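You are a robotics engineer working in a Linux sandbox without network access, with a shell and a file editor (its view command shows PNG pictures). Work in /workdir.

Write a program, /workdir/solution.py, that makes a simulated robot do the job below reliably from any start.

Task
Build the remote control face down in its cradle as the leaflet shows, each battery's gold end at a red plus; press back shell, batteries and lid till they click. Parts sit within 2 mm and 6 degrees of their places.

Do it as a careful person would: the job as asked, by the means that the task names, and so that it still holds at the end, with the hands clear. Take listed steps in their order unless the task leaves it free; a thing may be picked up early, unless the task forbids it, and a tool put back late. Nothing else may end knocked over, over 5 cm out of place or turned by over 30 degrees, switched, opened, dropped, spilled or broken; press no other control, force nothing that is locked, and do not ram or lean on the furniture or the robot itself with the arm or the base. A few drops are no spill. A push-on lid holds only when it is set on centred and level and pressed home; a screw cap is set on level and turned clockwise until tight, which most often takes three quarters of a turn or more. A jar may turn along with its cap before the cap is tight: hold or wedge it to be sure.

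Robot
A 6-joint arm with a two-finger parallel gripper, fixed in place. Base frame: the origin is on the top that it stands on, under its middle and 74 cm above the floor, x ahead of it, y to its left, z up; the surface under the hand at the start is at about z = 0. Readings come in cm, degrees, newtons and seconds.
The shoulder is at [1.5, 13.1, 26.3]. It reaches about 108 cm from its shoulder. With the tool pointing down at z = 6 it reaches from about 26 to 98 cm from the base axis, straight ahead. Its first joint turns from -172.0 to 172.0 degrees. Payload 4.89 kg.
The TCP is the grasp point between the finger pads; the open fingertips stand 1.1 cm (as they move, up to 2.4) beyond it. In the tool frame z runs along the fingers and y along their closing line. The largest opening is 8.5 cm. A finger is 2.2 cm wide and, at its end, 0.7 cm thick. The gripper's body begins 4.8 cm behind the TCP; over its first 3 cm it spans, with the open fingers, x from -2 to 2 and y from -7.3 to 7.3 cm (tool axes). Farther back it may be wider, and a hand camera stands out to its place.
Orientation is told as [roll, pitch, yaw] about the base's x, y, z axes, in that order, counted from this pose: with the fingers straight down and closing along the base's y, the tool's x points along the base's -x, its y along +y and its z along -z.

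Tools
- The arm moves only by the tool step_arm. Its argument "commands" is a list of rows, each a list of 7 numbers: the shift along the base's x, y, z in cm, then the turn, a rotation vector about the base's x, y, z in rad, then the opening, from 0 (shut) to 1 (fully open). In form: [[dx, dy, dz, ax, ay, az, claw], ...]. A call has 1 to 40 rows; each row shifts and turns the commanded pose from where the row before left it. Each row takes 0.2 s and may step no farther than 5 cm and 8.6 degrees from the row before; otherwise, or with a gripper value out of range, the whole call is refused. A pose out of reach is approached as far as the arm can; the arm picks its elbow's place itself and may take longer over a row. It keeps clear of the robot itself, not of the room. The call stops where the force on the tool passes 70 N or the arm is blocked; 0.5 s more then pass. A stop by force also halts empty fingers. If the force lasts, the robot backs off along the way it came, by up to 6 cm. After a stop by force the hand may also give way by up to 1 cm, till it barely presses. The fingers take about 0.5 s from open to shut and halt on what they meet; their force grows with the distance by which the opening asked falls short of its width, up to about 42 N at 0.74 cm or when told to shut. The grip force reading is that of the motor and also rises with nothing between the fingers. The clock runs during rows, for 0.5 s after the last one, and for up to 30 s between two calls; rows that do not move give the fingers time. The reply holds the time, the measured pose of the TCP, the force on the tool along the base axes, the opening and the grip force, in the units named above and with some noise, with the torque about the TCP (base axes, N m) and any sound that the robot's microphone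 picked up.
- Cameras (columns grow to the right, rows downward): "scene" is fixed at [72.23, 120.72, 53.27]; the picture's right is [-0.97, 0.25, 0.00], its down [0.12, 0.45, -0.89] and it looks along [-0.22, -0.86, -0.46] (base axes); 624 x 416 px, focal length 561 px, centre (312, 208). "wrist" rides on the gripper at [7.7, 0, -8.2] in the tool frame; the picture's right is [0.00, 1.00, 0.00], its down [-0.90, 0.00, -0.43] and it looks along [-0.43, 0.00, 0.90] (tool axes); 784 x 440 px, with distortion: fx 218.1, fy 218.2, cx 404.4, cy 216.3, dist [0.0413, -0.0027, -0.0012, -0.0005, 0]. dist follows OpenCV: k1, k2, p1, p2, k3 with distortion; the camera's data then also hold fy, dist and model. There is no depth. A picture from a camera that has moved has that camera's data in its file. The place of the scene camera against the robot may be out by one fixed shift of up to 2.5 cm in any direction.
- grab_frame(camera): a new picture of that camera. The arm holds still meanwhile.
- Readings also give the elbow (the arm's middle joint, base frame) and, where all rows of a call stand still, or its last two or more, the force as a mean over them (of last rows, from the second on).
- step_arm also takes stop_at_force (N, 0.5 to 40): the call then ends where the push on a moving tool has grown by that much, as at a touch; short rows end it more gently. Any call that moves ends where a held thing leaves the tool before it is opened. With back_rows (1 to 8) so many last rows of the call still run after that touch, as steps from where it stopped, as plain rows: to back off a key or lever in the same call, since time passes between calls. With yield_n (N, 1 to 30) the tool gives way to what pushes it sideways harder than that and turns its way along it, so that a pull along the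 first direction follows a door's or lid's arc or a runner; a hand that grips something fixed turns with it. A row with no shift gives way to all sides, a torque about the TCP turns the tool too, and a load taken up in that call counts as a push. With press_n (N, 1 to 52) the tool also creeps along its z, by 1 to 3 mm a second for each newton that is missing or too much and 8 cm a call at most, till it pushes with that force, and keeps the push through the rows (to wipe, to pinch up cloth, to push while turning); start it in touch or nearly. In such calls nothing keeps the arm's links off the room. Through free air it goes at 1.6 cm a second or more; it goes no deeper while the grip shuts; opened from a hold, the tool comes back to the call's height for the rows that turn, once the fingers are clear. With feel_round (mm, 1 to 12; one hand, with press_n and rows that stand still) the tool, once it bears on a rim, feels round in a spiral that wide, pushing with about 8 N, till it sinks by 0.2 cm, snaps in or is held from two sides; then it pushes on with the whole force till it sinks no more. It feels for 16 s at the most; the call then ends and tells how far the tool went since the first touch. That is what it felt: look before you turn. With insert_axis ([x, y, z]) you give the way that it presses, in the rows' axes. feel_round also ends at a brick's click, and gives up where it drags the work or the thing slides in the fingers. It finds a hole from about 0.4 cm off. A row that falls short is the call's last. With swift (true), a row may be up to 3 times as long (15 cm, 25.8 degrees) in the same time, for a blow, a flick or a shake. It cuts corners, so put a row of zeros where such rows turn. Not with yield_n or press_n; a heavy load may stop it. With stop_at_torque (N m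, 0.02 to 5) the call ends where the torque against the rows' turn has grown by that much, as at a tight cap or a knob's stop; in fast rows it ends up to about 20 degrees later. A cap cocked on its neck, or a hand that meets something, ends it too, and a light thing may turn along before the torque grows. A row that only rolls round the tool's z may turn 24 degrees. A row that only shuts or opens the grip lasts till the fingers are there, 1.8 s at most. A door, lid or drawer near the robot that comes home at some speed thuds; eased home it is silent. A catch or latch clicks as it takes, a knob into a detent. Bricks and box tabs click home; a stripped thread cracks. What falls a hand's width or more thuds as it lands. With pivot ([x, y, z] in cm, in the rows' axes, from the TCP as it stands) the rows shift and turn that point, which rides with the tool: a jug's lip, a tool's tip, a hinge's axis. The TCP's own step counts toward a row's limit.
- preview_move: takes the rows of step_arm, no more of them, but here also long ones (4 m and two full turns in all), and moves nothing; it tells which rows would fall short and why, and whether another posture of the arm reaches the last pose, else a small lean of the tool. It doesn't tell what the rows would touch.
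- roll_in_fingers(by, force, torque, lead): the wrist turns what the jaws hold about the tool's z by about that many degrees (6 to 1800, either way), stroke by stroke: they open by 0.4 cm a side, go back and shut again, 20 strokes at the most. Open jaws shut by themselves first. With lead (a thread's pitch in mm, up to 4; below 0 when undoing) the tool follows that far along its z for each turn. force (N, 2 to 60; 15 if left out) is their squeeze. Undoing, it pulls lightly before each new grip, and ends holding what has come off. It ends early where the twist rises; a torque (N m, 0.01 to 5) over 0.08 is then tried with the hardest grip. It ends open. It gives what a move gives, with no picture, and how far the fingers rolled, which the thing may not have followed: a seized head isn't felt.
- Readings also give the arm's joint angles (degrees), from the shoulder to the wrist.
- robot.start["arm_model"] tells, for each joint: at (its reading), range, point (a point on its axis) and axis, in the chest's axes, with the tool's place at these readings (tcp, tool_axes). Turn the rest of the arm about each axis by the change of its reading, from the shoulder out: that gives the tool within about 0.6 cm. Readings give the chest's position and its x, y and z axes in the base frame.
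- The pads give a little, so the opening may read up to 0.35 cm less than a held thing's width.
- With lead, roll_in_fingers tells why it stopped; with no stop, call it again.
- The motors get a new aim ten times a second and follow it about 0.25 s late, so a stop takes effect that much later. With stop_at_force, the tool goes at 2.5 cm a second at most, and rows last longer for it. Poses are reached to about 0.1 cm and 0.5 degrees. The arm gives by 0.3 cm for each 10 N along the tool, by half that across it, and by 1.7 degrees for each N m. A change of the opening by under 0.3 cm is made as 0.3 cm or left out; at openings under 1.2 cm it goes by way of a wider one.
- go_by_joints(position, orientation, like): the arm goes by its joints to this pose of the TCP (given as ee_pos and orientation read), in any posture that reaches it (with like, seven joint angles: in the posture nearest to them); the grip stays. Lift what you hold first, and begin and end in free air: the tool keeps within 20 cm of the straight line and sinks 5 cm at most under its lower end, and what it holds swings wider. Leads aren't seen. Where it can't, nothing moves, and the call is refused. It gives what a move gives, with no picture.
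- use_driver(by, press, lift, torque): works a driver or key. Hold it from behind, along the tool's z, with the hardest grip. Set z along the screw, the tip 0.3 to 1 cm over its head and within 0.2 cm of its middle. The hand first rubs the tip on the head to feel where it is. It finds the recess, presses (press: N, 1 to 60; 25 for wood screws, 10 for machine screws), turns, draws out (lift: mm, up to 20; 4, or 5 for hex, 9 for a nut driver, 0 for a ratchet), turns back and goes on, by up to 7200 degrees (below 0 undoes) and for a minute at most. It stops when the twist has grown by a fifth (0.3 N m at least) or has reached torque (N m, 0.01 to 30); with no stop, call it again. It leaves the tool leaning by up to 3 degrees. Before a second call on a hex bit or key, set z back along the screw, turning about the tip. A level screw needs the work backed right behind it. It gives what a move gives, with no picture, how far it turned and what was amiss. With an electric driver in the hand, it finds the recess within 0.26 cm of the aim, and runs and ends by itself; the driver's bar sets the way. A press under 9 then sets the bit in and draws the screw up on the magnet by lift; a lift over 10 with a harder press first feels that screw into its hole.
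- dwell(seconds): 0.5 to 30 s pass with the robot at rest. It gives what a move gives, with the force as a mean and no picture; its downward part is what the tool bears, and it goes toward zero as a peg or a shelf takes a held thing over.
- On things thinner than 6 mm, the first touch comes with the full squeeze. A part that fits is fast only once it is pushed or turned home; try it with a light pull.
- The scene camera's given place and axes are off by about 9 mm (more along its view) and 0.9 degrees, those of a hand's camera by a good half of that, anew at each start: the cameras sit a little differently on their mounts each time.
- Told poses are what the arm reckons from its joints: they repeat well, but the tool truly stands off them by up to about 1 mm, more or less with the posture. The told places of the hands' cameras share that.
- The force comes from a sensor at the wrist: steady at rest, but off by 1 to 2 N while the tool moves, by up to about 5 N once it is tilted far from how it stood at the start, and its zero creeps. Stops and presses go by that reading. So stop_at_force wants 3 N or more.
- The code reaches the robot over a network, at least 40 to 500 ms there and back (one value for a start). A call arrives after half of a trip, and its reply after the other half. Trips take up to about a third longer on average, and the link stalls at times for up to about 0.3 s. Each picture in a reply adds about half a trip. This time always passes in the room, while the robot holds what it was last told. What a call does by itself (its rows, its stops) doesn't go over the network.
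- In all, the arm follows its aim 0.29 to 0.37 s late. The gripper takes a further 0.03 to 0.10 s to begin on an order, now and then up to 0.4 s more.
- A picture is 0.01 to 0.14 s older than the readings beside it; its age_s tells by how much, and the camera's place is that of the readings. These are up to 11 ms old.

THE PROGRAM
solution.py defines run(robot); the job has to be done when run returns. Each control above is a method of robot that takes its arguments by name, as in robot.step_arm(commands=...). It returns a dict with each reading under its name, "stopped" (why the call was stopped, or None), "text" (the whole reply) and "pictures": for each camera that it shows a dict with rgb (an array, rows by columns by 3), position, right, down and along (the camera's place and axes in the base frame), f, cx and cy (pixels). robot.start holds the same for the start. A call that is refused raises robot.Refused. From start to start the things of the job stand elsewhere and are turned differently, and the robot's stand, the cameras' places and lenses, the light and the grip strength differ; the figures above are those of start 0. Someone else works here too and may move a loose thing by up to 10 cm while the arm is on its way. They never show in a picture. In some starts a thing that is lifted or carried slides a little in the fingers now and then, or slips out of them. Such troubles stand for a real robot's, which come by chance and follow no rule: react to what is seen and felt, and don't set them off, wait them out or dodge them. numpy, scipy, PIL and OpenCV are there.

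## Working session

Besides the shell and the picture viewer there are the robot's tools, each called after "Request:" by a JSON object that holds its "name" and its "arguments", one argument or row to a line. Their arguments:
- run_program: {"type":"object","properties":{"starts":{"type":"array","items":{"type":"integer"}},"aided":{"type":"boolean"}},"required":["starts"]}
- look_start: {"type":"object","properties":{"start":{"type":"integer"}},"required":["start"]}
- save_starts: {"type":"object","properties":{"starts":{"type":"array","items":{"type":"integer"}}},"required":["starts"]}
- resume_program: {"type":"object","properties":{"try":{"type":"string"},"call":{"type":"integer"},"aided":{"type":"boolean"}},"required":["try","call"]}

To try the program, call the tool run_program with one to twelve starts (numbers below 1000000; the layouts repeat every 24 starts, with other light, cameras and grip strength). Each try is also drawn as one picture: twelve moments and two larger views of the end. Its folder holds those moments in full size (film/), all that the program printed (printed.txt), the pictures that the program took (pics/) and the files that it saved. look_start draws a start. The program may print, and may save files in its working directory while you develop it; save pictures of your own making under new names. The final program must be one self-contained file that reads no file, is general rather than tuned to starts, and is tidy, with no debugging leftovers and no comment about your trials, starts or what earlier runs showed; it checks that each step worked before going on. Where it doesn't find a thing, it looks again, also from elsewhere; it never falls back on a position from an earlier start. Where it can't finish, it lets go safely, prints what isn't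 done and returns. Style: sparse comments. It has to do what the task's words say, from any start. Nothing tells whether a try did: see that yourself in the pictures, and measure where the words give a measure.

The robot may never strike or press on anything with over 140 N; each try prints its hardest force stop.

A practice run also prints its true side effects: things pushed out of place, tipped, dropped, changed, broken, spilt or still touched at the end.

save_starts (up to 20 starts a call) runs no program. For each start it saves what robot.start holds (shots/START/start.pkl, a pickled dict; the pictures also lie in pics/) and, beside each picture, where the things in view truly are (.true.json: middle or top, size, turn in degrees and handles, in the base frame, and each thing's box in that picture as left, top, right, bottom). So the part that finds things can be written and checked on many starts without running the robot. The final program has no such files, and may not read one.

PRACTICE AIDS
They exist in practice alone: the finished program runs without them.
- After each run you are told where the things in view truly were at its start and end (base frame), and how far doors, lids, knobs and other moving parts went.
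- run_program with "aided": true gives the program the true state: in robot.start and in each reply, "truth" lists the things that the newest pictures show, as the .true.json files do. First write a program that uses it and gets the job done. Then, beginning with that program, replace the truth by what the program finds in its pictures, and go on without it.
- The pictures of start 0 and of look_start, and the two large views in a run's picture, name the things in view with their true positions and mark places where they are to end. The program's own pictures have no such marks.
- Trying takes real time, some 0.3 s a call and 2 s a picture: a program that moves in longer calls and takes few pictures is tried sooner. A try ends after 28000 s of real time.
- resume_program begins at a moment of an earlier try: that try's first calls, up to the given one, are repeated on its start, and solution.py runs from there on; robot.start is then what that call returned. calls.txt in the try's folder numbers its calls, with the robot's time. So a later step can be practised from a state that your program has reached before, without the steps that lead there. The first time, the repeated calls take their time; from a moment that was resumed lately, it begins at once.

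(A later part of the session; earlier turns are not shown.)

```bash
cd /workdir; cat src/g_find.py src/h_station.py src/i_survey.py
```

```text
from f_world import *  # dev


# ---------------------------------------------------------------- finding shapes in pictures

# Log brightness, red - blue and green - magenta against the table top, then the spreads of brightness and of hue.
PAINTS = {
    'table': (0, 0, 0, 0.45, 0.06), 'wood': (0.15, 0.93, 0.05, 0.45, 0.1), 'slate': (-0.35, 0.15, 0.01, 0.4, 0.05),
    'white': (0.55, 0.31, 0, 0.35, 0.05), 'grey': (0.3, 0.2, 0, 0.3, 0.05), 'black': (-1.2, 0.28, 0, 0.5, 0.12),
    'navy': (-0.5, -0.29, 0.03, 0.4, 0.1), 'orange': (-0.1, 1.65, -0.05, 0.4, 0.2), 'green': (-0.55, 0, 0.66, 0.4, 0.14),
    'ruby': (-1.3, 0.95, -0.38, 0.5, 0.22), 'pink': (0.1, 0.85, -0.36, 0.3, 0.1), 'gold': (-0.3, 1.6, 0.4, 0.6, 0.22),
    'yellow': (0.35, 1.8, 0.55, 0.3, 0.22), 'red': (-0.1, 1.1, -0.38, 0.5, 0.25), 'steel': (0.2, 0.3, 0, 0.6, 0.07)}
GROUNDS = ('table', 'wood', 'slate', 'white', 'black')
OPPONENT = np.float32([[1 / 3, 1 / 3, 1 / 3], [1, 0, -1], [-0.5, 1, -0.5]])


def tints(image):
    return cv2.transform(np.log(np.maximum(image, 0) + 6), OPPONENT)


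def table_tint(view):
    """The blue of the table top as this camera shows it."""
    t = tints(blur(view.rgb.astype(np.float32), 1.5))[:240:3, ::3].reshape(-1, 3)
    t = t[t[:, 0] > np.median(t[:, 0]) - 0.7]
    blue = np.percentile(t[:, 1], 6)
    for _ in range(4):
        tint = np.median(t[np.abs(t[:, 1] - blue) < 0.09], 0)
        blue = tint[1]
    return tint


def misfit(tint, paint):
    *mean, bright, hue = PAINTS[paint]
    d = (tint - np.float32(mean)) / np.float32([bright, hue, 0.7 * hue])
    return 3 * np.log1p(total(d * d) / 5) + np.float32(np.log(bright * hue * hue))


def edges(tint):
    """Edge directions as doubled-angle vectors, near unit length where the edge is clear."""
    tint = blur(tint * np.float32([1, 0.6, 0.6]), 0.8)
    gx, gy = (cv2.Sobel(tint, -1, *d, scale=0.125) for d in ((1, 0), (0, 1)))
    xx, yy = total(gx * gx), total(gy * gy)
    return np.dstack([xx - yy, 2 * total(gx * gy)]) / (xx + yy + 0.03 ** 2)[..., None]


class Plan:
    """A view redrawn from straight above, on a level grid round a point."""

    def __init__(self, view, spot, half, scale, known=()):
        self.spot, self.scale, self.n = spot, scale, int(half * scale)
        offset = view.lens[:3, 3] - spot
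        self.back = inv(pose(view.lens[:3, 3], np.diag([1.0, -1, -1])))
        self.f, self.centre = scale * offset[2], self.n + scale * offset[:2] * (1, -1)
        self.drift = -scale * offset[:2] * (1, -1) / offset[2]
        steps = np.arange(-self.n, self.n + 1) / scale
        self.points = spot + np.dstack([*np.meshgrid(steps, -steps), np.zeros((len(steps),) * 2)])
        detail = view.eye.f[0] / np.linalg.norm(offset) / scale
        image, self.valid = view.sample(*view.project(self.points), max(0.6, 0.45 * detail))
        self.tone, _ = render([(s, self.back @ T) for s, T in known], self.f, self.centre, self.valid.shape)
        self.known = np.array(['table'] + [p for s, _ in known for p in s.paints])
        self.valid &= view.clear_of_hand(self.points) & ~self.expects('print')
        self.tint = tints(image) - view.eye.table
        self.edges = edges(self.tint) * cv2.erode(self.valid.astype(np.uint8), np.ones((5, 5)))[..., None]
        self.grounds = {p: misfit(self.tint, p) for p in GROUNDS}
        if known:
            for p in set(self.known[np.unique(self.tone)]) - {'white', 'black', 'print'} | set(GROUNDS[:3]):
                self.grounds[p] = misfit(self.tint, p) + (3 if p in GROUNDS else 30) * ~self.expects(p)

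    def expects(self, paint):
        return cv2.dilate((self.known == paint)[self.tone].astype(np.uint8), np.ones((5, 5))) > 0

    def odds(self, paint):
        """From -1 to 1, how much more a pixel looks like the paint than like a background."""
        rival = np.min([m for p, m in self.grounds.items() if p != paint], 0)
        odds = np.tanh(0.4 * (rival - misfit(self.tint, paint))) * self.valid
        if paint == 'ruby':
            odds = np.maximum(odds, 0.7 * self.odds('white'))  # it glares
        return np.where(self.expects(paint), np.minimum(odds, 0), odds).astype(np.float32)

    def seek(self, shape):
        self.shape, self.paints = shape, sorted(set(shape.paints) - {'steel'})
        odds = [self.odds(p) for p in self.paints]
        self.cues = [*odds, np.maximum(odds[self.paints.index(shape.lead)], 0), *cv2.split(self.edges)]
        self.index = np.array([-1] + [self.paints.index(p) if p != 'steel' else -1 for p in shape.paints])
        return self

    def match(self, T, reach):
        """The shape's score for shifts from T of up to reach pixels."""
        shape, P = self.shape, self.back @ T
        q = apply(P, shape.corners)
        q = self.f * q[:, :2] / q[:, 2:] + self.centre
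        low = np.floor(q.min(0)).astype(int) - 5
        w, h = np.ceil(q.max(0)).astype(int) + 6 - low
        tone, near = render([(shape, P)], self.f, self.centre - low, (w, h))
        inside = tone > 0
        look = np.float32([(0, 0, 0)] + [PAINTS[p][:3] for p in shape.paints])
        look[shape.tones + 1, 0] += 0.35 * (shape.normal @ T[2, :3] - 1)
        tint = look[tone]
        tint[inside, 0] -= np.minimum(0.6 * (1 / near[inside] - 1 / near.max()), 0.3)
        outline = edges(tint)
        masks = [(self.index[tone] == i).astype(np.float32) for i in range(len(self.paints))]
        shares = [m.sum() ** 0.5 for m in masks]
        grown = cv2.dilate(inside.astype(np.float32), None)
        hull = cv2.fillConvexPoly(0 * grown, cv2.convexHull(cv2.findNonZero(grown)), 1)
        ring, holes = cv2.dilate(hull, np.ones((7, 7))) - hull, hull - grown
        stencil = [m / max(s * sum(shares), 1) for m, s in zip(masks, shares)] \
            + [-0.7 * ring / ring.sum() - 0.5 * holes / (holes.sum() + 0.03 * hull.sum())] \
            + list(cv2.split(outline / (outline ** 2).sum()))
        score = 0
        for cue, weights in zip(self.cues, stencil):
            window = cv2.warpAffine(cue, np.float32([[1, 0, reach - low[0]], [0, 1, reach - low[1]]]),
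                                    (w + 2 * reach, h + 2 * reach), flags=cv2.INTER_NEAREST)
            score = score + cv2.matchTemplate(window, weights, cv2.TM_CCORR)
        return score / 2


def spots(shape, views, height, size, scale, half, known=()):
    """Places where the views show a blot of the shape's leading paint, best first."""
    found = []
    for view in views:
        plan = Plan(view, np.r_[(view.lens[:3, 3] + 0.3 * half * view.lens[:3, 2])[:2], height], half, scale, known)
        odds = np.maximum(plan.odds(shape.lead), 0)
        blot = blur(odds, size * scale) - blur(odds + 0.3 * ~plan.valid.astype(bool), 2.2 * size * scale).astype(np.float32)
        peaks = (blot >= cv2.dilate(blot, np.ones((2 * int(1.5 * size * scale) + 1,) * 2))) & (blot > 0.02)
        found += zip(blot[peaks], plan.points[peaks])
    kept = []
    for _, p in sorted(found, key=lambda f: -f[0]):
        if all(np.linalg.norm(p - q) > 2 * size + 1 for q in kept):
            kept.append(p)
    return kept


def search(shape, turns, spot, views, reach, scale, rises=(0,), known=()):
    """For each orientation, the best pose near spot and its score; best first."""
    half = reach + np.linalg.norm(shape.high - shape.middle) + 2
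    plans = [Plan(view, spot, half, scale, known).seek(shape) for view in views]
    n, found = int(reach * scale), []
    shifts = np.round([[p.drift * dz for p in plans] for dz in rises]).astype(int)
    extra = int(np.abs(shifts).max())
    for R in turns:
        T = pose(spot - R @ shape.middle, R)
        maps = [p.match(T, n + extra) for p in plans]
        scores = np.array([sum(m[y:y + 2 * n + 1, x:x + 2 * n + 1] for m, (x, y) in zip(maps, row + extra))
                           for row in shifts]) / len(plans)
        k, i, j = np.unravel_index(scores.argmax(), scores.shape)
        found.append((scores.max(), pose(((j - n) / scale, (n - i) / scale, rises[k])) @ T))
    return sorted(found, key=lambda f: -f[0])


def spins(step, middle=0.0, span=360):
    return [turn('z', middle + a) for a in np.arange(-span / 2, span / 2, step) + step / 2]


def leaflet_feet(views, middle, yaw):
    """Poses of the leaflets near a place, told by the straight white edge that each stands on."""
    scale = 2
    plans = [Plan(view, np.r_[middle[:2], 0], 90, scale) for view in views]
    seen = [p.valid * (np.hypot(*(p.points - v.lens[:3, 3]).T[:2]).T < 1.3 * v.lens[2, 3]) for p, v in zip(plans, views)]
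    blue = sum(s * np.clip(p.tint[..., 1] / 0.12 - 1, -1, 1) for p, s in zip(plans, seen)) / np.maximum(sum(seen), 1)
    white = sum(s * p.odds('white') for p, s in zip(plans, seen)) / np.maximum(sum(seen), 1)
    steps = np.arange(-26 * scale, 26 * scale + 1) / scale
    grid = np.stack(np.meshgrid(steps, -steps), -1)
    angles, scores = yaw + np.arange(-30, 31, 2), []
    for angle in angles:
        x, y = (grid @ turn('z', angle)[:2, :2]).transpose(2, 0, 1)
        sheet, before = (np.abs(x) < 21) & (y > 0) & (y < 1.6), (np.abs(x) < 21) & (y < 0) & (y > -1.6)
        beside = (np.abs(np.abs(x) - 23) < 2) & (y > 0) & (y < 1.6)
        scores.append(cv2.filter2D(white, -1, 0.4 * (sheet / sheet.sum() - before / before.sum()))
                      - cv2.filter2D(blue, -1, 0.2 * beside / beside.sum()))
    scores, points, found = np.array(scores), plans[0].points, []
    scores[:, (points - middle) @ turn('z', yaw)[:, 1] < 6] = 0
    while scores.max() > 0.45 and len(found) < 4:
        k, i, j = np.unravel_index(scores.argmax(), scores.shape)
        found.append(flat(*points[i, j], angles[k]))
        scores[:, np.linalg.norm(points - points[i, j], axis=2) < 38] = 0
    return found
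from g_find import *  # dev


# ---------------------------------------------------------------- the station

class Station(Mover):
    """Finds the fixed things, and sets the camera right against them."""

    def __init__(self, robot):
        super().__init__(robot)
        self.cradle, self.trays, self.survey = None, [], []

    @property
    def fixtures(self):
        return [(CRADLE, self.cradle), *zip(TRAYS, self.trays)]

    def find_trays(self):
        self.move(raised(self.aim, 42 - self.aim[2, 3]))
        views, seen = [], []
        for bearing in (20, -25, 0, 55, -60):
            self.travel(downward(*turn('z', bearing) @ (52, 0, 42), bearing - 90, 8))
            views.append(self.look())
            if self.eye.table is None:
                self.eye.table = table_tint(views[0])
            for spot in spots(TRAYS[1], views[-1:], 0.8, 6, 1.5, 60)[:4]:
                seen.append(search(TRAYS[1], spins(3, 0, 180), spot, views[-1:], 5, 2.5)[0])
            pairs = [(a + b, A, B) for a, A in seen for b, B in seen
                     if min(a, b) > 0.45 and 26 < gap(A, B)[0] < 46 and np.hypot(*B[:2, 3]) < 95
                     and np.hypot(*A[:2, 3]) < np.hypot(*B[:2, 3])]
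            if len(views) < 2 or not pairs:
                continue
            pair = max(pairs, key=lambda p: p[0])[1:]
            for A, B in (pair, pair[::-1]):
                x, y, _ = A[:3, 3] - B[:3, 3]
                yaw = np.degrees(np.arctan2(y, x))
                self.cradle = flat(*(A[:2, 3] + B[:2, 3]) / 2, 0, yaw)
                self.trays = [flat(*T[:2, 3], 0, yaw + wrap(2 * (yaw_of(T) - yaw)) / 2) for T in (A, B)]
                self.leaflets = leaflet_feet(views, self.cradle[:3, 3], yaw)
                if any((np.abs((inv(self.cradle) @ L)[:2, 3] - (0, 18)) < (24, 11)).all() for L in self.leaflets):
                    return views
        raise Trouble('the parts boards and the leaflet are not to be seen')

    def find_station(self):
        overviews = self.find_trays()
        middle, yaw = apply(self.cradle, (0, 0, 1.2)), yaw_of(self.cradle)
        self.home = apply(self.cradle, (0, -10, 32))
        views = [self.look_at(middle, yaw + 90, 3, 0, 24)]
        score, self.cradle = search(CRADLE, spins(2, yaw, 30), middle, views, 4, 5)[0]
        if score < 0.15:
            raise Trouble('the cradle is not to be seen')
        self.trays = [search(s, spins(1, yaw_of(T), 10), apply(T, s.middle), views, 2, 4)[0][1]
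                      for s, T in zip(TRAYS, self.trays)]
        middle, yaw = apply(self.cradle, (0, 0, 1.2)), yaw_of(self.cradle)
        views += [self.look_at(middle, yaw + spin, back, 0, height)
                  for spin, back, height in ((0, 1, 16), (0, 10, 12), (180, 10, 12), (180, 1, 16))]
        self.cradle, *self.trays = calibrate(self.eye, self.fixtures, views, zooms=(0.2, 0.4, 0.8))
        self.close_views = views
        self.survey = [views[0]] + self.look_round()
        self.leaflets = leaflet_feet(overviews + self.survey, middle, yaw)

    def look_round(self, spin=90, spread=1.0):
        return [self.look_at(apply(self.cradle, (spread * x, spread * y, 0)), yaw_of(self.cradle) + spin, 3, 0, 26)
                for x, y in ((-26, 8), (-26, -16), (0, -18), (0, 10), (24, 8), (24, -16))]
from h_station import *  # dev


# ---------------------------------------------------------------- finding the parts

class Part:
    """A loose part. girth: size of its blot of colour; height: of its middle, mostly; tips: how it may lie tilted."""

    def __init__(self, name, shape, girth, height, twofold=False, tips=(), pedestal=None):
        self.name, self.shape, self.girth, self.height, self.twofold = name, shape, girth, height, twofold
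        self.tips, self.pedestal = [turn('xy', t) for t in tips], pedestal
        self.radius = np.linalg.norm(shape.high - shape.middle)
        self.pose, self.seated = None, False
        self.sightings, self.views, self.misses = [], [], []

    @property
    def middle(self):
        return apply(self.pose, self.shape.middle)

    def missed(self, T):
        """How often the tool has failed at about this pose."""
        return sum(far < 0.7 and angle < 25 for far, angle in (gap(T, P) for P in self.misses))

    def turns(self, rests=()):
        step = np.clip(28 / self.radius, 3, 15)
        return spins(step, 0, 180 if self.twofold else 360) + [S @ R for R in rests for S in spins(step)]


def all_parts():
    rolls = [(0, a) for a in (90, 180, 30, 60, 120, 150)]
    pitches = [(a, 0) for a in (90, 30, 60, 135)]
    tilts = [(x, y) for x, y in ((12, 0), (-12, 0), (0, 15), (0, -15), (0, 30), (0, -30))]
    return {p.name: p for p in (
        Part('filter', FILTER, 2.5, 0.8, True),
        Part('circuit board', BOARD, 2.0, 2.0, tips=tilts, pedestal=(0, -5.14, 3.0)),
        Part('battery lid', LID, 1.3, 1.7, tips=tilts, pedestal=(0, 5.0, 5.74)),
        Part('front shell', FRONT, 2.5, 1.2, tips=tilts),
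        Part('back shell', BACK, 2.5, 0.8, tips=tilts),
        Part('display', DISPLAY, 1.3, 1.7, tips=tilts, pedestal=(1, -5.16, -2.05)),
        Part('display frame', FRAME, 1.7, 1.7, True, tilts, pedestal=(1, -5.16, 5.44)),
        Part('key mat', MAT, 1.8, 0.7, tips=tilts),
        Part('rocker', ROCKER, 0.8, 0.7, True, rolls + [(20, 0)]),
        Part('power key', POWER, 0.6, 0.7, True, rolls + pitches + [(30, 30), (30, -30)]),
        Part('infrared window', WINDOW, 0.6, 0.8, True, pitches + [(180, 0), (0, 25)]),
        *(Part(f'{n} battery', BATTERY, 0.45, 0.9, tips=[(a, 0) for a in (-35, -18, 18, 35)]) for n in ('first', 'second')))}


def best_views(views, point, radius, count):
    """The views that show a place most clearly."""
    points = point + np.c_[np.vstack([disc(radius, n=6), (0, 0)]), np.zeros(7)]

    def merit(view):
        u, v = view.project(points)
        h, w = view.rgb.shape[:2]
        shown = np.mean((u > 3) & (u < w - 4) & (v > 3) & (v < h - 4) & view.clear_of_hand(points))
        offset = view.lens[:3, 3] - point
        return shown ** 3 * offset[2] / (offset @ offset)

    ranked = sorted(views, key=merit, reverse=True)[:count]
    return [v for v in ranked if merit(v) > 0.4 * merit(ranked[0])]


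def sight(part, views, cradle, trays, known):
    """Scores and rough poses for a part from views far off, best first."""
    places = [(p, 0) for p in spots(part.shape, views, part.height, part.girth, 4, 32, known)
              if (np.abs(apply(inv(cradle), p)[:2] - (-3, -8)) < (50, 34)).all()][:6]
    if part.pedestal:
        places.append((apply(trays[part.pedestal[0]], (*part.pedestal[1:], part.height)), 0.15))
    found = []
    for spot, bonus in places:
        shown = best_views(views, spot, part.radius, 3)
        if shown:
            turns = part.turns(part.tips[:1] if part.radius < 2.5 else ())
            score, T = search(part.shape, turns, spot, shown, 1.2 + 0.7 * part.radius,
                              np.clip(30 / part.radius, 4, 8), (-0.4, 0, 0.5, 1), known)[0]
            found.append((score + bonus, T))
    return sorted(found, key=lambda f: -f[0])


def likeness(shape, T, views, known):
    """How well the views bear a pose out: about 0 for nothing there, 0.4 to 0.9 for the real thing."""
    middle, half = apply(T, shape.middle), np.linalg.norm(shape.high - shape.middle) + 1.5
    return np.mean([Plan(v, middle, half, 12, known).seek(shape).match(T, 0)[0, 0] for v in views])


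def unexplained(shape, poses, views, others):
    """For each of some rival poses, how much of the pictures it leaves unexplained."""
    points = np.vstack([apply(T, shape.corners) for T in poses])
    rests = np.zeros(len(poses))
    for view in views:
        patch = Patch(view, points, 2 if np.ptp(points, axis=0).max() < 8 else 1, 6)
        for i, T in enumerate(poses):
            rest = patch.image - blur(patch.colours(patch.draw([(shape, T), *others])[0]), patch.sigma)
            rests[i] += np.log1p(total(rest * rest)[patch.inner] / 60).mean()
    return rests / len(views)


def around(bodies, spot, radius):
    return [(s, T) for s, T in bodies
            if np.linalg.norm(apply(T, s.middle) - spot) < radius + np.linalg.norm(s.high - s.middle)]


def spun(shape, T, degrees):
    """The pose turned about the shape's own middle."""
    return T @ pose(shape.middle) @ flat(0, 0, 0, degrees) @ pose(-shape.middle)


def pin_down(part, spot, views, known, reach=1.5):
    """Score and exact pose of a part that lies near a spot, from close views."""
    shape, small = part.shape, part.radius < 3.1
    found = [T for _, T in search(shape, part.turns(part.tips), spot, views, reach, np.clip(36 / part.radius, 4, 12),
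                                  np.arange(-0.9, 1.3, 0.3), known)]
    level = next(T for T in found if tilt_of(T) < 1)
    rough = [level, spun(shape, level, 90)] if small else [level]
    for T in found:
        if len(rough) < (6 if small else 3) and all(gap(spun(shape, T, a), Q)[1] > (28 if small else 10) for Q in rough
                                                    for a in ((0, 180) if part.twofold else (0,))):
            rough.append(T)
    others = around(known, apply(level, shape.middle), part.radius + 2)
    zooms = (0.3, 0.6, 1) if part.radius > 5 else (0.6, 1.2, 2)
    poses = [refine(shape, T, views, others, zooms) for T in rough]
    scores = np.array([likeness(shape, T, views, known) for T in poses])
    rests = unexplained(shape, poses, views, others)
    best = np.argmax(scores - rests / rests.min())
    part.rivals = list(zip(scores, rests, poses))  # dev
    return scores[best], poses[best]


def outward(T, views, others):
    """The window's tabs sit nearer to its outer face: its pose with that face the right way round, and how clearly."""
    poses = [refine(WINDOW, spun(WINDOW, T, a), views, others, (2, 3)) for a in (0, 180)]
    rests = unexplained(WINDOW, poses, views, others)
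    return poses[rests.argmin()], rests.max() / rests.min() - 1
```

```bash
cd /workdir; cat src/j_grips.py src/k_plan.py
```

```text
from i_survey import *  # dev


# ---------------------------------------------------------------- ways to take a part

@cache
def finger_points(shut, wide):
    """Points on what the fingers sweep between two openings, in the tool's axes."""
    tip = tip_of(shut)
    x, y = np.meshgrid(np.linspace(-0.98, 0.98, 11), np.linspace(shut / 2 + 0.1, wide / 2 + 0.58, 9))
    points = [np.c_[x.ravel(), y.ravel(), np.full(x.size, tip)]]
    for back in (0.15, 0.4, 0.8, 1.3, 2, 2.9, 3.8, 5, 6.2):
        half, outer = np.interp(back, (0, 3.8, 6.2), (1.1, 1.1, 1.9)), np.interp(back, (0, 3.8, 6.2), (0.68, 1.3, 3.1))
        x, y = np.meshgrid(np.linspace(-half, half, 7), np.linspace(shut / 2, wide / 2 + outer, 4))
        points.append(np.c_[x.ravel(), y.ravel(), np.full(x.size, tip - back)])
    points = np.vstack(points)
    return np.vstack([points, points * (1, -1, 1)])


class Grip:
    """The tool's pose in a part's axes. It closes along the part's y turned by yaw, its tips depth beyond the point."""

    def __init__(self, point, yaw, width, depth, lean=0.0, shift=0.0, cost=0.0):
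        self.point, self.width, self.cost = np.array(point, float), width, cost
        self.pose = downward(*point, yaw, lean) @ pose((shift, 0, depth - tip_of(width)))


def both(yaw):
    return yaw, yaw + 180


def shell_grips(width, z, depth):
    return [Grip((0, y, z), yaw, width, depth - less, lean, cost=abs(y) / 3 + abs(lean) / 15 + 3 * less)
            for y in (0, -1.2, 1.2, -2.4, 2.4, -3.4, 3.4) for yaw in both(90) for less in (0, 0.2)
            for lean in (0, -8, 8, -16, 16, 25, 35)]


def key_grips(length, inward):
    return [Grip((0.45 * inward, 0, FLANGE), yaw, length, 0.48) for yaw in both(0)]


# The grips by which each part can be built in. The rounded tips hold only from 0.35 below an edge.
FITTING_GRIPS = {
    FRONT: shell_grips(5.46, 0.5, 0.25),
    FRAME: [Grip((0, 0, 0.38), yaw, 4.0, depth, cost=cost) for yaw in both(0) for depth, cost in ((0.5, 0), (0.38, 3))],
    DISPLAY: [Grip((0, 0, 0.18), yaw, 3.48, depth, cost=cost) for yaw in both(0) for depth, cost in ((0.39, 0), (0.18, 3))],
    ROCKER: key_grips(3.7, 1),
    POWER: key_grips(1.7, -1),
    MAT: key_grips(5.6, 0),
    WINDOW: [Grip((0, 0, 1.15), yaw, 0.78, 0.55) for yaw in both(0)],
    BOARD: [Grip((0, -0.39, 1.06), yaw, 1.18, 0.62, cost=cost) for yaw, cost in ((90, 0), (0, 1), (180, 1), (270, 2))],
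    BACK: shell_grips(5.48, 1.0, 0.4),
    BATTERY: [Grip((0, y, 0), yaw, 1.02, 0.35, cost=abs(y)) for y in (0, -0.6, 0.6, -1.2, 1.2) for yaw in both(90)],
    LID: [Grip((0, y, 0.15), yaw, 3.08, 0.43, cost=abs(y)) for y in (0, -0.6, 0.6) for yaw in both(90)]
    + [Grip((0, 0, 0), yaw, 3.08, 0, lean, HALF_TIP, 6 - lean / 20) for yaw in both(90) for lean in (50, 40)]}

# Pairs of faces by which a part can be moved or turned over: their middle, the yaw of a grip, the width, a cost.
FACES = {
    FRONT: [((0, y, 0.6), 90, 5.46, abs(y) / 3) for y in range(-6, 7, 2)],
    FRAME: [((0, 0, 0.35), 0, 4.0, 0), ((0, 0, 0.35), 90, 4.36, 0)],
    DISPLAY: [((0, 0, 0.1), 0, 3.48, 0), ((0, 0, 0.1), 90, 3.87, 0)],
    ROCKER: [((x, 0, 0.52), 0, 3.7, abs(x)) for x in (0, -0.45, 0.45)] + [((0, 0, 0.52), 90, 1.44, 0)]
    + [((x, 0, 0.15), 0, PITCH[1] + 1.2, 1 + abs(x)) for x in (0, -0.4, 0.4)],
    POWER: [((0, 0, 0.52), 0, 1.7, 0), ((0, 0, 0.52), 90, 1.44, 0), ((0, 0, 0.15), 0, 1.2, 1), ((0, 0, 0.15), 90, 1.28, 1)],
    MAT: [((0, 0, 0.52), 0, 5.6, 0), ((0, -1.9, 0.52), 90, 4.97, 0), ((2.25, -0.92, 0.52), 0, 3.76, 1),
          ((0.78, 0.3, 0.52), 90, 3.41, 0.5), ((0, 2.3, 0.52), 90, 1.84, 1.5), ((-2.25, -1.91, 0.52), 0, 1.78, 1.5)],
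    WINDOW: [((0, 0, z), 0, 0.78, 0) for z in (0.6, 0.9)] + [((0, 0.05, 0.28), 90, 2.88, 0.5), ((0, 0, 0.95), 90, 2.19, 0.5)],
    BOARD: [((0, -0.39, 0.7), yaw, 1.18, 0) for yaw in (0, 90)] + [((0, 0, 0.1), 90, 4.59, 0.5)],
    BACK: [((0, y, 1.0), 90, 5.48, abs(y) / 3) for y in range(-6, 7, 2)],
    BATTERY: [((0, y, 0), 90, 1.02, abs(y) / 2) for y in (0, -0.8, 0.8, -1.5, 1.5)] + [((0, 0.05, 0), 0, 4.385, 1.5)],
    LID: [((0, 0, 0.1), 90, 3.08, 0), ((0, 0, 0.1), 0, 5.42, 0.5)]}


@cache
def shifting_grips(shape):
    """All grips by those faces in which the fingers keep clear of the rest of the part, cheapest first."""
    above, below = (Relief([(shape, T)], np.zeros(3)) for T in (np.eye(4), pose((0, 0, 9), DOWN)))

    def clear(grip):
        points = apply(grip.pose, finger_points(grip.width + 0.3, grip.width + 0.7))
        under = apply(pose((0, 0, 9), DOWN), points)
        return not ((points[:, 2] < above.under(points, 0)) & (under[:, 2] < below.under(under, 0))).any()

    grips = [Grip(point, side, width, depth, lean, shift, cost + 0.1 / depth + abs(shift))
             for point, yaw, width, cost in FACES[shape] for side in both(yaw) for lean in range(-180, 180, 10)
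             for depth in (0.6, 0.42, 0.34) for shift in (0, -0.4, 0.4, -0.8, 0.8)]
    return sorted(filter(clear, grips), key=lambda grip: grip.cost)
from j_grips import *  # dev


# ---------------------------------------------------------------- finding parts and planning how to take them

LEVEL = (1, 1, 1e-4, 1e-4, 1e-4, 1)


def zooms_for(part):
    return (1, 2) if part.radius < 5 else (0.6, 1.2)


def upright(shape, T):
    """A battery's pose with its own z as far up as it goes."""
    if shape is not BATTERY:
        return T
    x = unit(np.cross(T[:3, 1], UP))
    return pose(T[:3, 3], np.c_[x, T[:3, 1], np.cross(x, T[:3, 1])])


def levelled(part, views, others):
    """The part's pose; what lies nearly level is taken to lie level."""
    T = upright(part.shape, part.pose)
    if tilt_of(T) > (1.2 if part.radius > 5 else 5.5):
        return T
    T = pose(apply(T, part.shape.middle)) @ flat(0, 0, 0, yaw_of(T)) @ pose(-part.shape.middle)
    return refine(part.shape, T, views, others, zooms_for(part)[1:], (1, 1, 1, 1e-4, 1e-4, 1))


class Planner(Station):
    def __init__(self, robot):
        super().__init__(robot)
        self.parts, self.held, self.hold = all_parts(), None, None

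    def scene(self, *without):
        parts = [p for p in self.parts.values() if p.pose is not None and p not in without and p is not self.held]
        return self.fixtures + [(LEAFLET, T) for T in self.leaflets] + [(p.shape, p.pose) for p in parts]

    def near(self, part):
        return around(self.scene(part), part.middle, part.radius + 2)

    def take_stock(self):
        """Rough places of the loose parts. The shells look alike and may lie on each other, so both orders are tried."""
        def spot(part):
            part.pose = None
            part.sightings = [f for f in sight(part, self.survey, self.cradle, self.trays, self.scene()) if f[0] > 0.1]
            score, part.pose = part.sightings[0] if part.sightings else (0.0, None)
            return score

        loose = [p for p in self.parts.values() if not p.seated]
        for part in loose:
            part.pose = None
        front, back = self.parts['front shell'], self.parts['back shell']
        scores = {}
        for part in loose:
            scores[part] = spot(part)
            if part is back and front in loose:
                first = [(p.sightings, p.pose) for p in (front, back)]
                front.pose = None
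                if spot(back) + spot(front) < scores[front] + scores[back]:
                    (front.sightings, front.pose), (back.sightings, back.pose) = first
        log('stock', [(p.name[:9], p.sightings[0][0] if p.sightings else None) for p in loose])  # dev

    def inspect(self, part, spot):
        """Looks closely for the part round a spot; tells whether it is there."""
        height = 15 if part.radius > 5 else 12.5
        views = [self.look_at(spot, yaw_of(self.cradle) + 90, back, side, height)
                 for back, side in ((2.5, -5.5), (9, 0), (2.5, 5.5))]
        hidden = [self.parts['back shell']] if part.shape is FRONT else []
        score, T = pin_down(part, spot, views, self.scene(part, *hidden), 8 if part.radius > 7 else 1.5)
        log('inspect', part.name, score, T)  # dev
        snap(views[1], [(part.shape, T)])  # dev
        if score > 0.3:
            part.pose, part.views = T, views
            part.pose = levelled(part, views, self.near(part))
        return score > 0.3

    def search_near(self, part):
        """Looks for the part within a hand's width of where it was."""
        spot = np.r_[part.middle[:2], 1.0]
        views = [self.look_at(spot, yaw_of(self.cradle) + 90, 3, side, 19) for side in (-6, 6)]
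        found = [T for score, T in sight(part, views, self.cradle, self.trays, self.scene(part)) if score > 0.2]
        log('!near', found[:2])  # dev
        return any(self.inspect(part, apply(T, part.shape.middle)) for T in found[:2] if gap(T, pose(spot))[0] < 16)

    def locate(self, part):
        self.opening = FULL
        if part.pose is not None and (self.inspect(part, part.middle) or self.search_near(part)):
            return
        for spin, spread in ((90, 1.0), (0, 1.3)):
            self.survey = self.look_round(spin, spread)
            self.take_stock()
            if any(self.inspect(part, apply(T, part.shape.middle)) for _, T in part.sightings[:3]):
                return
        raise Trouble(f'the {part.name} is not to be found')

    def ground(self, part, half=14, scale=10):
        """The relief round a part, lowered where the part is seen a little too deep in it."""
        relief = Relief(self.scene(part), part.middle, half, scale)
        lowest = apply(part.pose, part.shape.points)[:, 2].min()
        floor = 0.8 if lowest > 0.5 and relief.under(part.middle, 0) > 0.7 else 0.0
        relief.heights -= np.clip(floor - lowest, 0, 0.28)
        return relief

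    def awkward(self, T, width):
        room = min(self.room(P, width) for P in (T, backed(T, 4), raised(T, 4)))
        return np.inf if room < 0.5 else 1 / room + abs(self.posture(T)[1]) / 300

    def approach(self, T, width, relief):
        """The opening with which to come to a grip, and a cost that tells how tight it is."""
        for cost, (spare, margin) in enumerate(((1.0, 0.3), (0.7, 0.2), (0.5, 0.1))):
            if relief.clearance(apply(T, finger_points(width, width + spare)), margin) > -0.04:
                balls = hand_balls(width + spare)[6:]
                if relief.clearance(apply(T, balls[:, :3]) - np.outer(balls[:, 3], UP), 1.5) > 0:
                    return width + spare, cost + self.awkward(T, width + spare)
        return width, np.inf

    def choose(self, part, seat, twofold):
        """The best grip that takes the part as it lies and can bring it to its seat, or None."""
        relief, best = self.ground(part), (np.inf, None)
        for grip in FITTING_GRIPS[part.shape]:
            for spin in (0, 180) if twofold else (0,):
                T = spun(part.shape, part.pose, spin) @ grip.pose
                if grip.cost >= best[0] or T[2, 2] > -0.4 or part.missed(T) > 2:
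                    continue
                wide, cost = self.approach(T, grip.width, relief)
                cost += grip.cost + self.awkward(seat @ grip.pose, wide) + 2 * part.missed(T)
                if cost < best[0]:
                    best = cost, (grip, spin, wide)
        return best[1]

    def parking(self, part):
        """A free spot on the table, well within reach."""
        bodies = [(inv(T), s) for s, T in self.scene(part) if s is not LEAFLET]

        def merit(p):
            free = min(np.linalg.norm(q - np.clip(q, s.low, s.high)) for q, s in ((apply(B, p), s) for B, s in bodies))
            return min(free - part.radius, 8) - 0.2 * abs(np.linalg.norm((p - self.shoulder)[:2]) - 56)

        return max(apply(self.cradle, [(x, y, 0) for x in range(-28, 30, 3) for y in range(-28, -12, 3)]), key=merit)

    def choose_shift(self, part):
        """A grip for a part that lies badly, and the tool's pose for setting it down as upright as can be."""
        spot = self.parking(part)
        here, there = self.ground(part), Relief(self.scene(part), spot, 24, 5)
        outward = np.degrees(np.arctan2(spot[1], spot[0]))
        best = np.inf, None
        for grip in shifting_grips(part.shape):
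            T = part.pose @ grip.pose
            if T[2, 2] > -0.5 or grip.cost > best[0] or part.missed(T):
                continue
            wide, cost = self.approach(T, grip.width, here)
            cost += grip.cost + 3 * (1 + T[2, 2])
            if cost > best[0]:
                continue
            hold = inv(grip.pose)
            for lean in range(-40, 70, 5):
                tilt = tilt_of(downward(0, 0, 0, 0, lean) @ hold)
                price = cost + tilt / 15 + 4 * (tilt > 30) + 8 * (tilt > 97) + abs(lean) / 60
                for yaw in outward + np.array([90, -90, 0, 180]) if price < best[0] else ():
                    P = downward(0, 0, 0, yaw, lean)
                    P[:3, 3] = spot - apply(P @ hold, part.shape.middle)
                    P = raised(P, 0.05 - apply(P @ hold, part.shape.a)[:, 2].min())
                    drop = max(0.1 - there.clearance(apply(P, finger_points(grip.width, grip.width + 0.7))), 0)
                    P = raised(P, drop)
                    full = price + 2 * drop + self.awkward(P, wide)
                    if full < best[0]:
                        best = full, (grip, wide, P)
        log('shift', best[0], best[1] and (part.pose @ best[1][0].pose, best[1][2], best[1][2] @ inv(best[1][0].pose)))  # dev
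        return best[1]

    def ways_out(self, part, relief):
        """Straight ways along which the part can slide onto bare table, each with a cost, cheapest first."""
        body, ways = apply(part.pose, part.shape.points), []
        sunk = max(-relief.clearance(body, 0), 0)
        for heading in disc(1, n=24):
            steps = np.outer(np.arange(0, 16.1, 0.5), np.r_[heading, 0])
            under = relief.under(body + steps[:, None], 0)
            covered = (under > 0.3).mean(1)
            climbs = np.maximum.accumulate(covered - np.minimum.accumulate(covered))
            bumps = np.maximum.accumulate((under - body[:, 2]).max(1))
            for k in range(4, len(steps), 2):
                end = part.middle + steps[k]
                x, y, _ = apply(inv(self.cradle), end)
                tight = sum(relief.under(body + steps[k], margin).max() > 0.3 for margin in (0.4, 1.0, 1.6, 2.2))
                if bumps[k] < sunk + 0.15 and covered[k] == 0 and abs(x + 7) < 37 and y > -29:
                    reach = max(abs(np.linalg.norm((end - self.shoulder)[:2]) - 62) - 24, 0)
                    ways.append((k / 10 + 20 * climbs[k] + 1.2 * tight + reach, steps[k]))
        return sorted(ways, key=lambda way: way[0])

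    def choose_drag(self, part):
        """The pose in which the shut fingertips meet the part, and the way to draw it to where it can be gripped."""
        relief, own = self.ground(part, 28, 5), Relief([(part.shape, part.pose)], part.middle)
        own.heights[own.heights == 0] = -9
        tips, best = finger_points(0, 0), (np.inf, None)
        for price, way in self.ways_out(part, relief)[:40]:
            for lean in (0, -12, 12, -24, 24, 36):
                for yaw in range(0, 360, 30) if price + abs(lean) / 12 < best[0] else ():
                    T = downward(0, 0, 0, yaw, lean)
                    T[:3, 3] = part.middle - apply(T, (-HALF_TIP * np.sign(lean), 0, tip_of(0)))
                    T = raised(T, -own.clearance(apply(T, tips), 0))
                    sink = max(apply(T, tips)[:, 2].min() - part.shape.middle[2], 0)
                    path = [pose(t * way - t * sink * UP) @ T for t in np.linspace(0, 1, 6)]
                    if min(relief.clearance(apply(P, tips), 0.2) for P in path) > 0.05:
                        cost = price + abs(lean) / 12 + self.awkward(T, 0) + self.awkward(path[-1], 0) + part.missed(T)
                        best = min(best, (cost, (T, way)), key=lambda b: b[0])
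        log('drag', best[0], best[1])  # dev
        return best[1]
```

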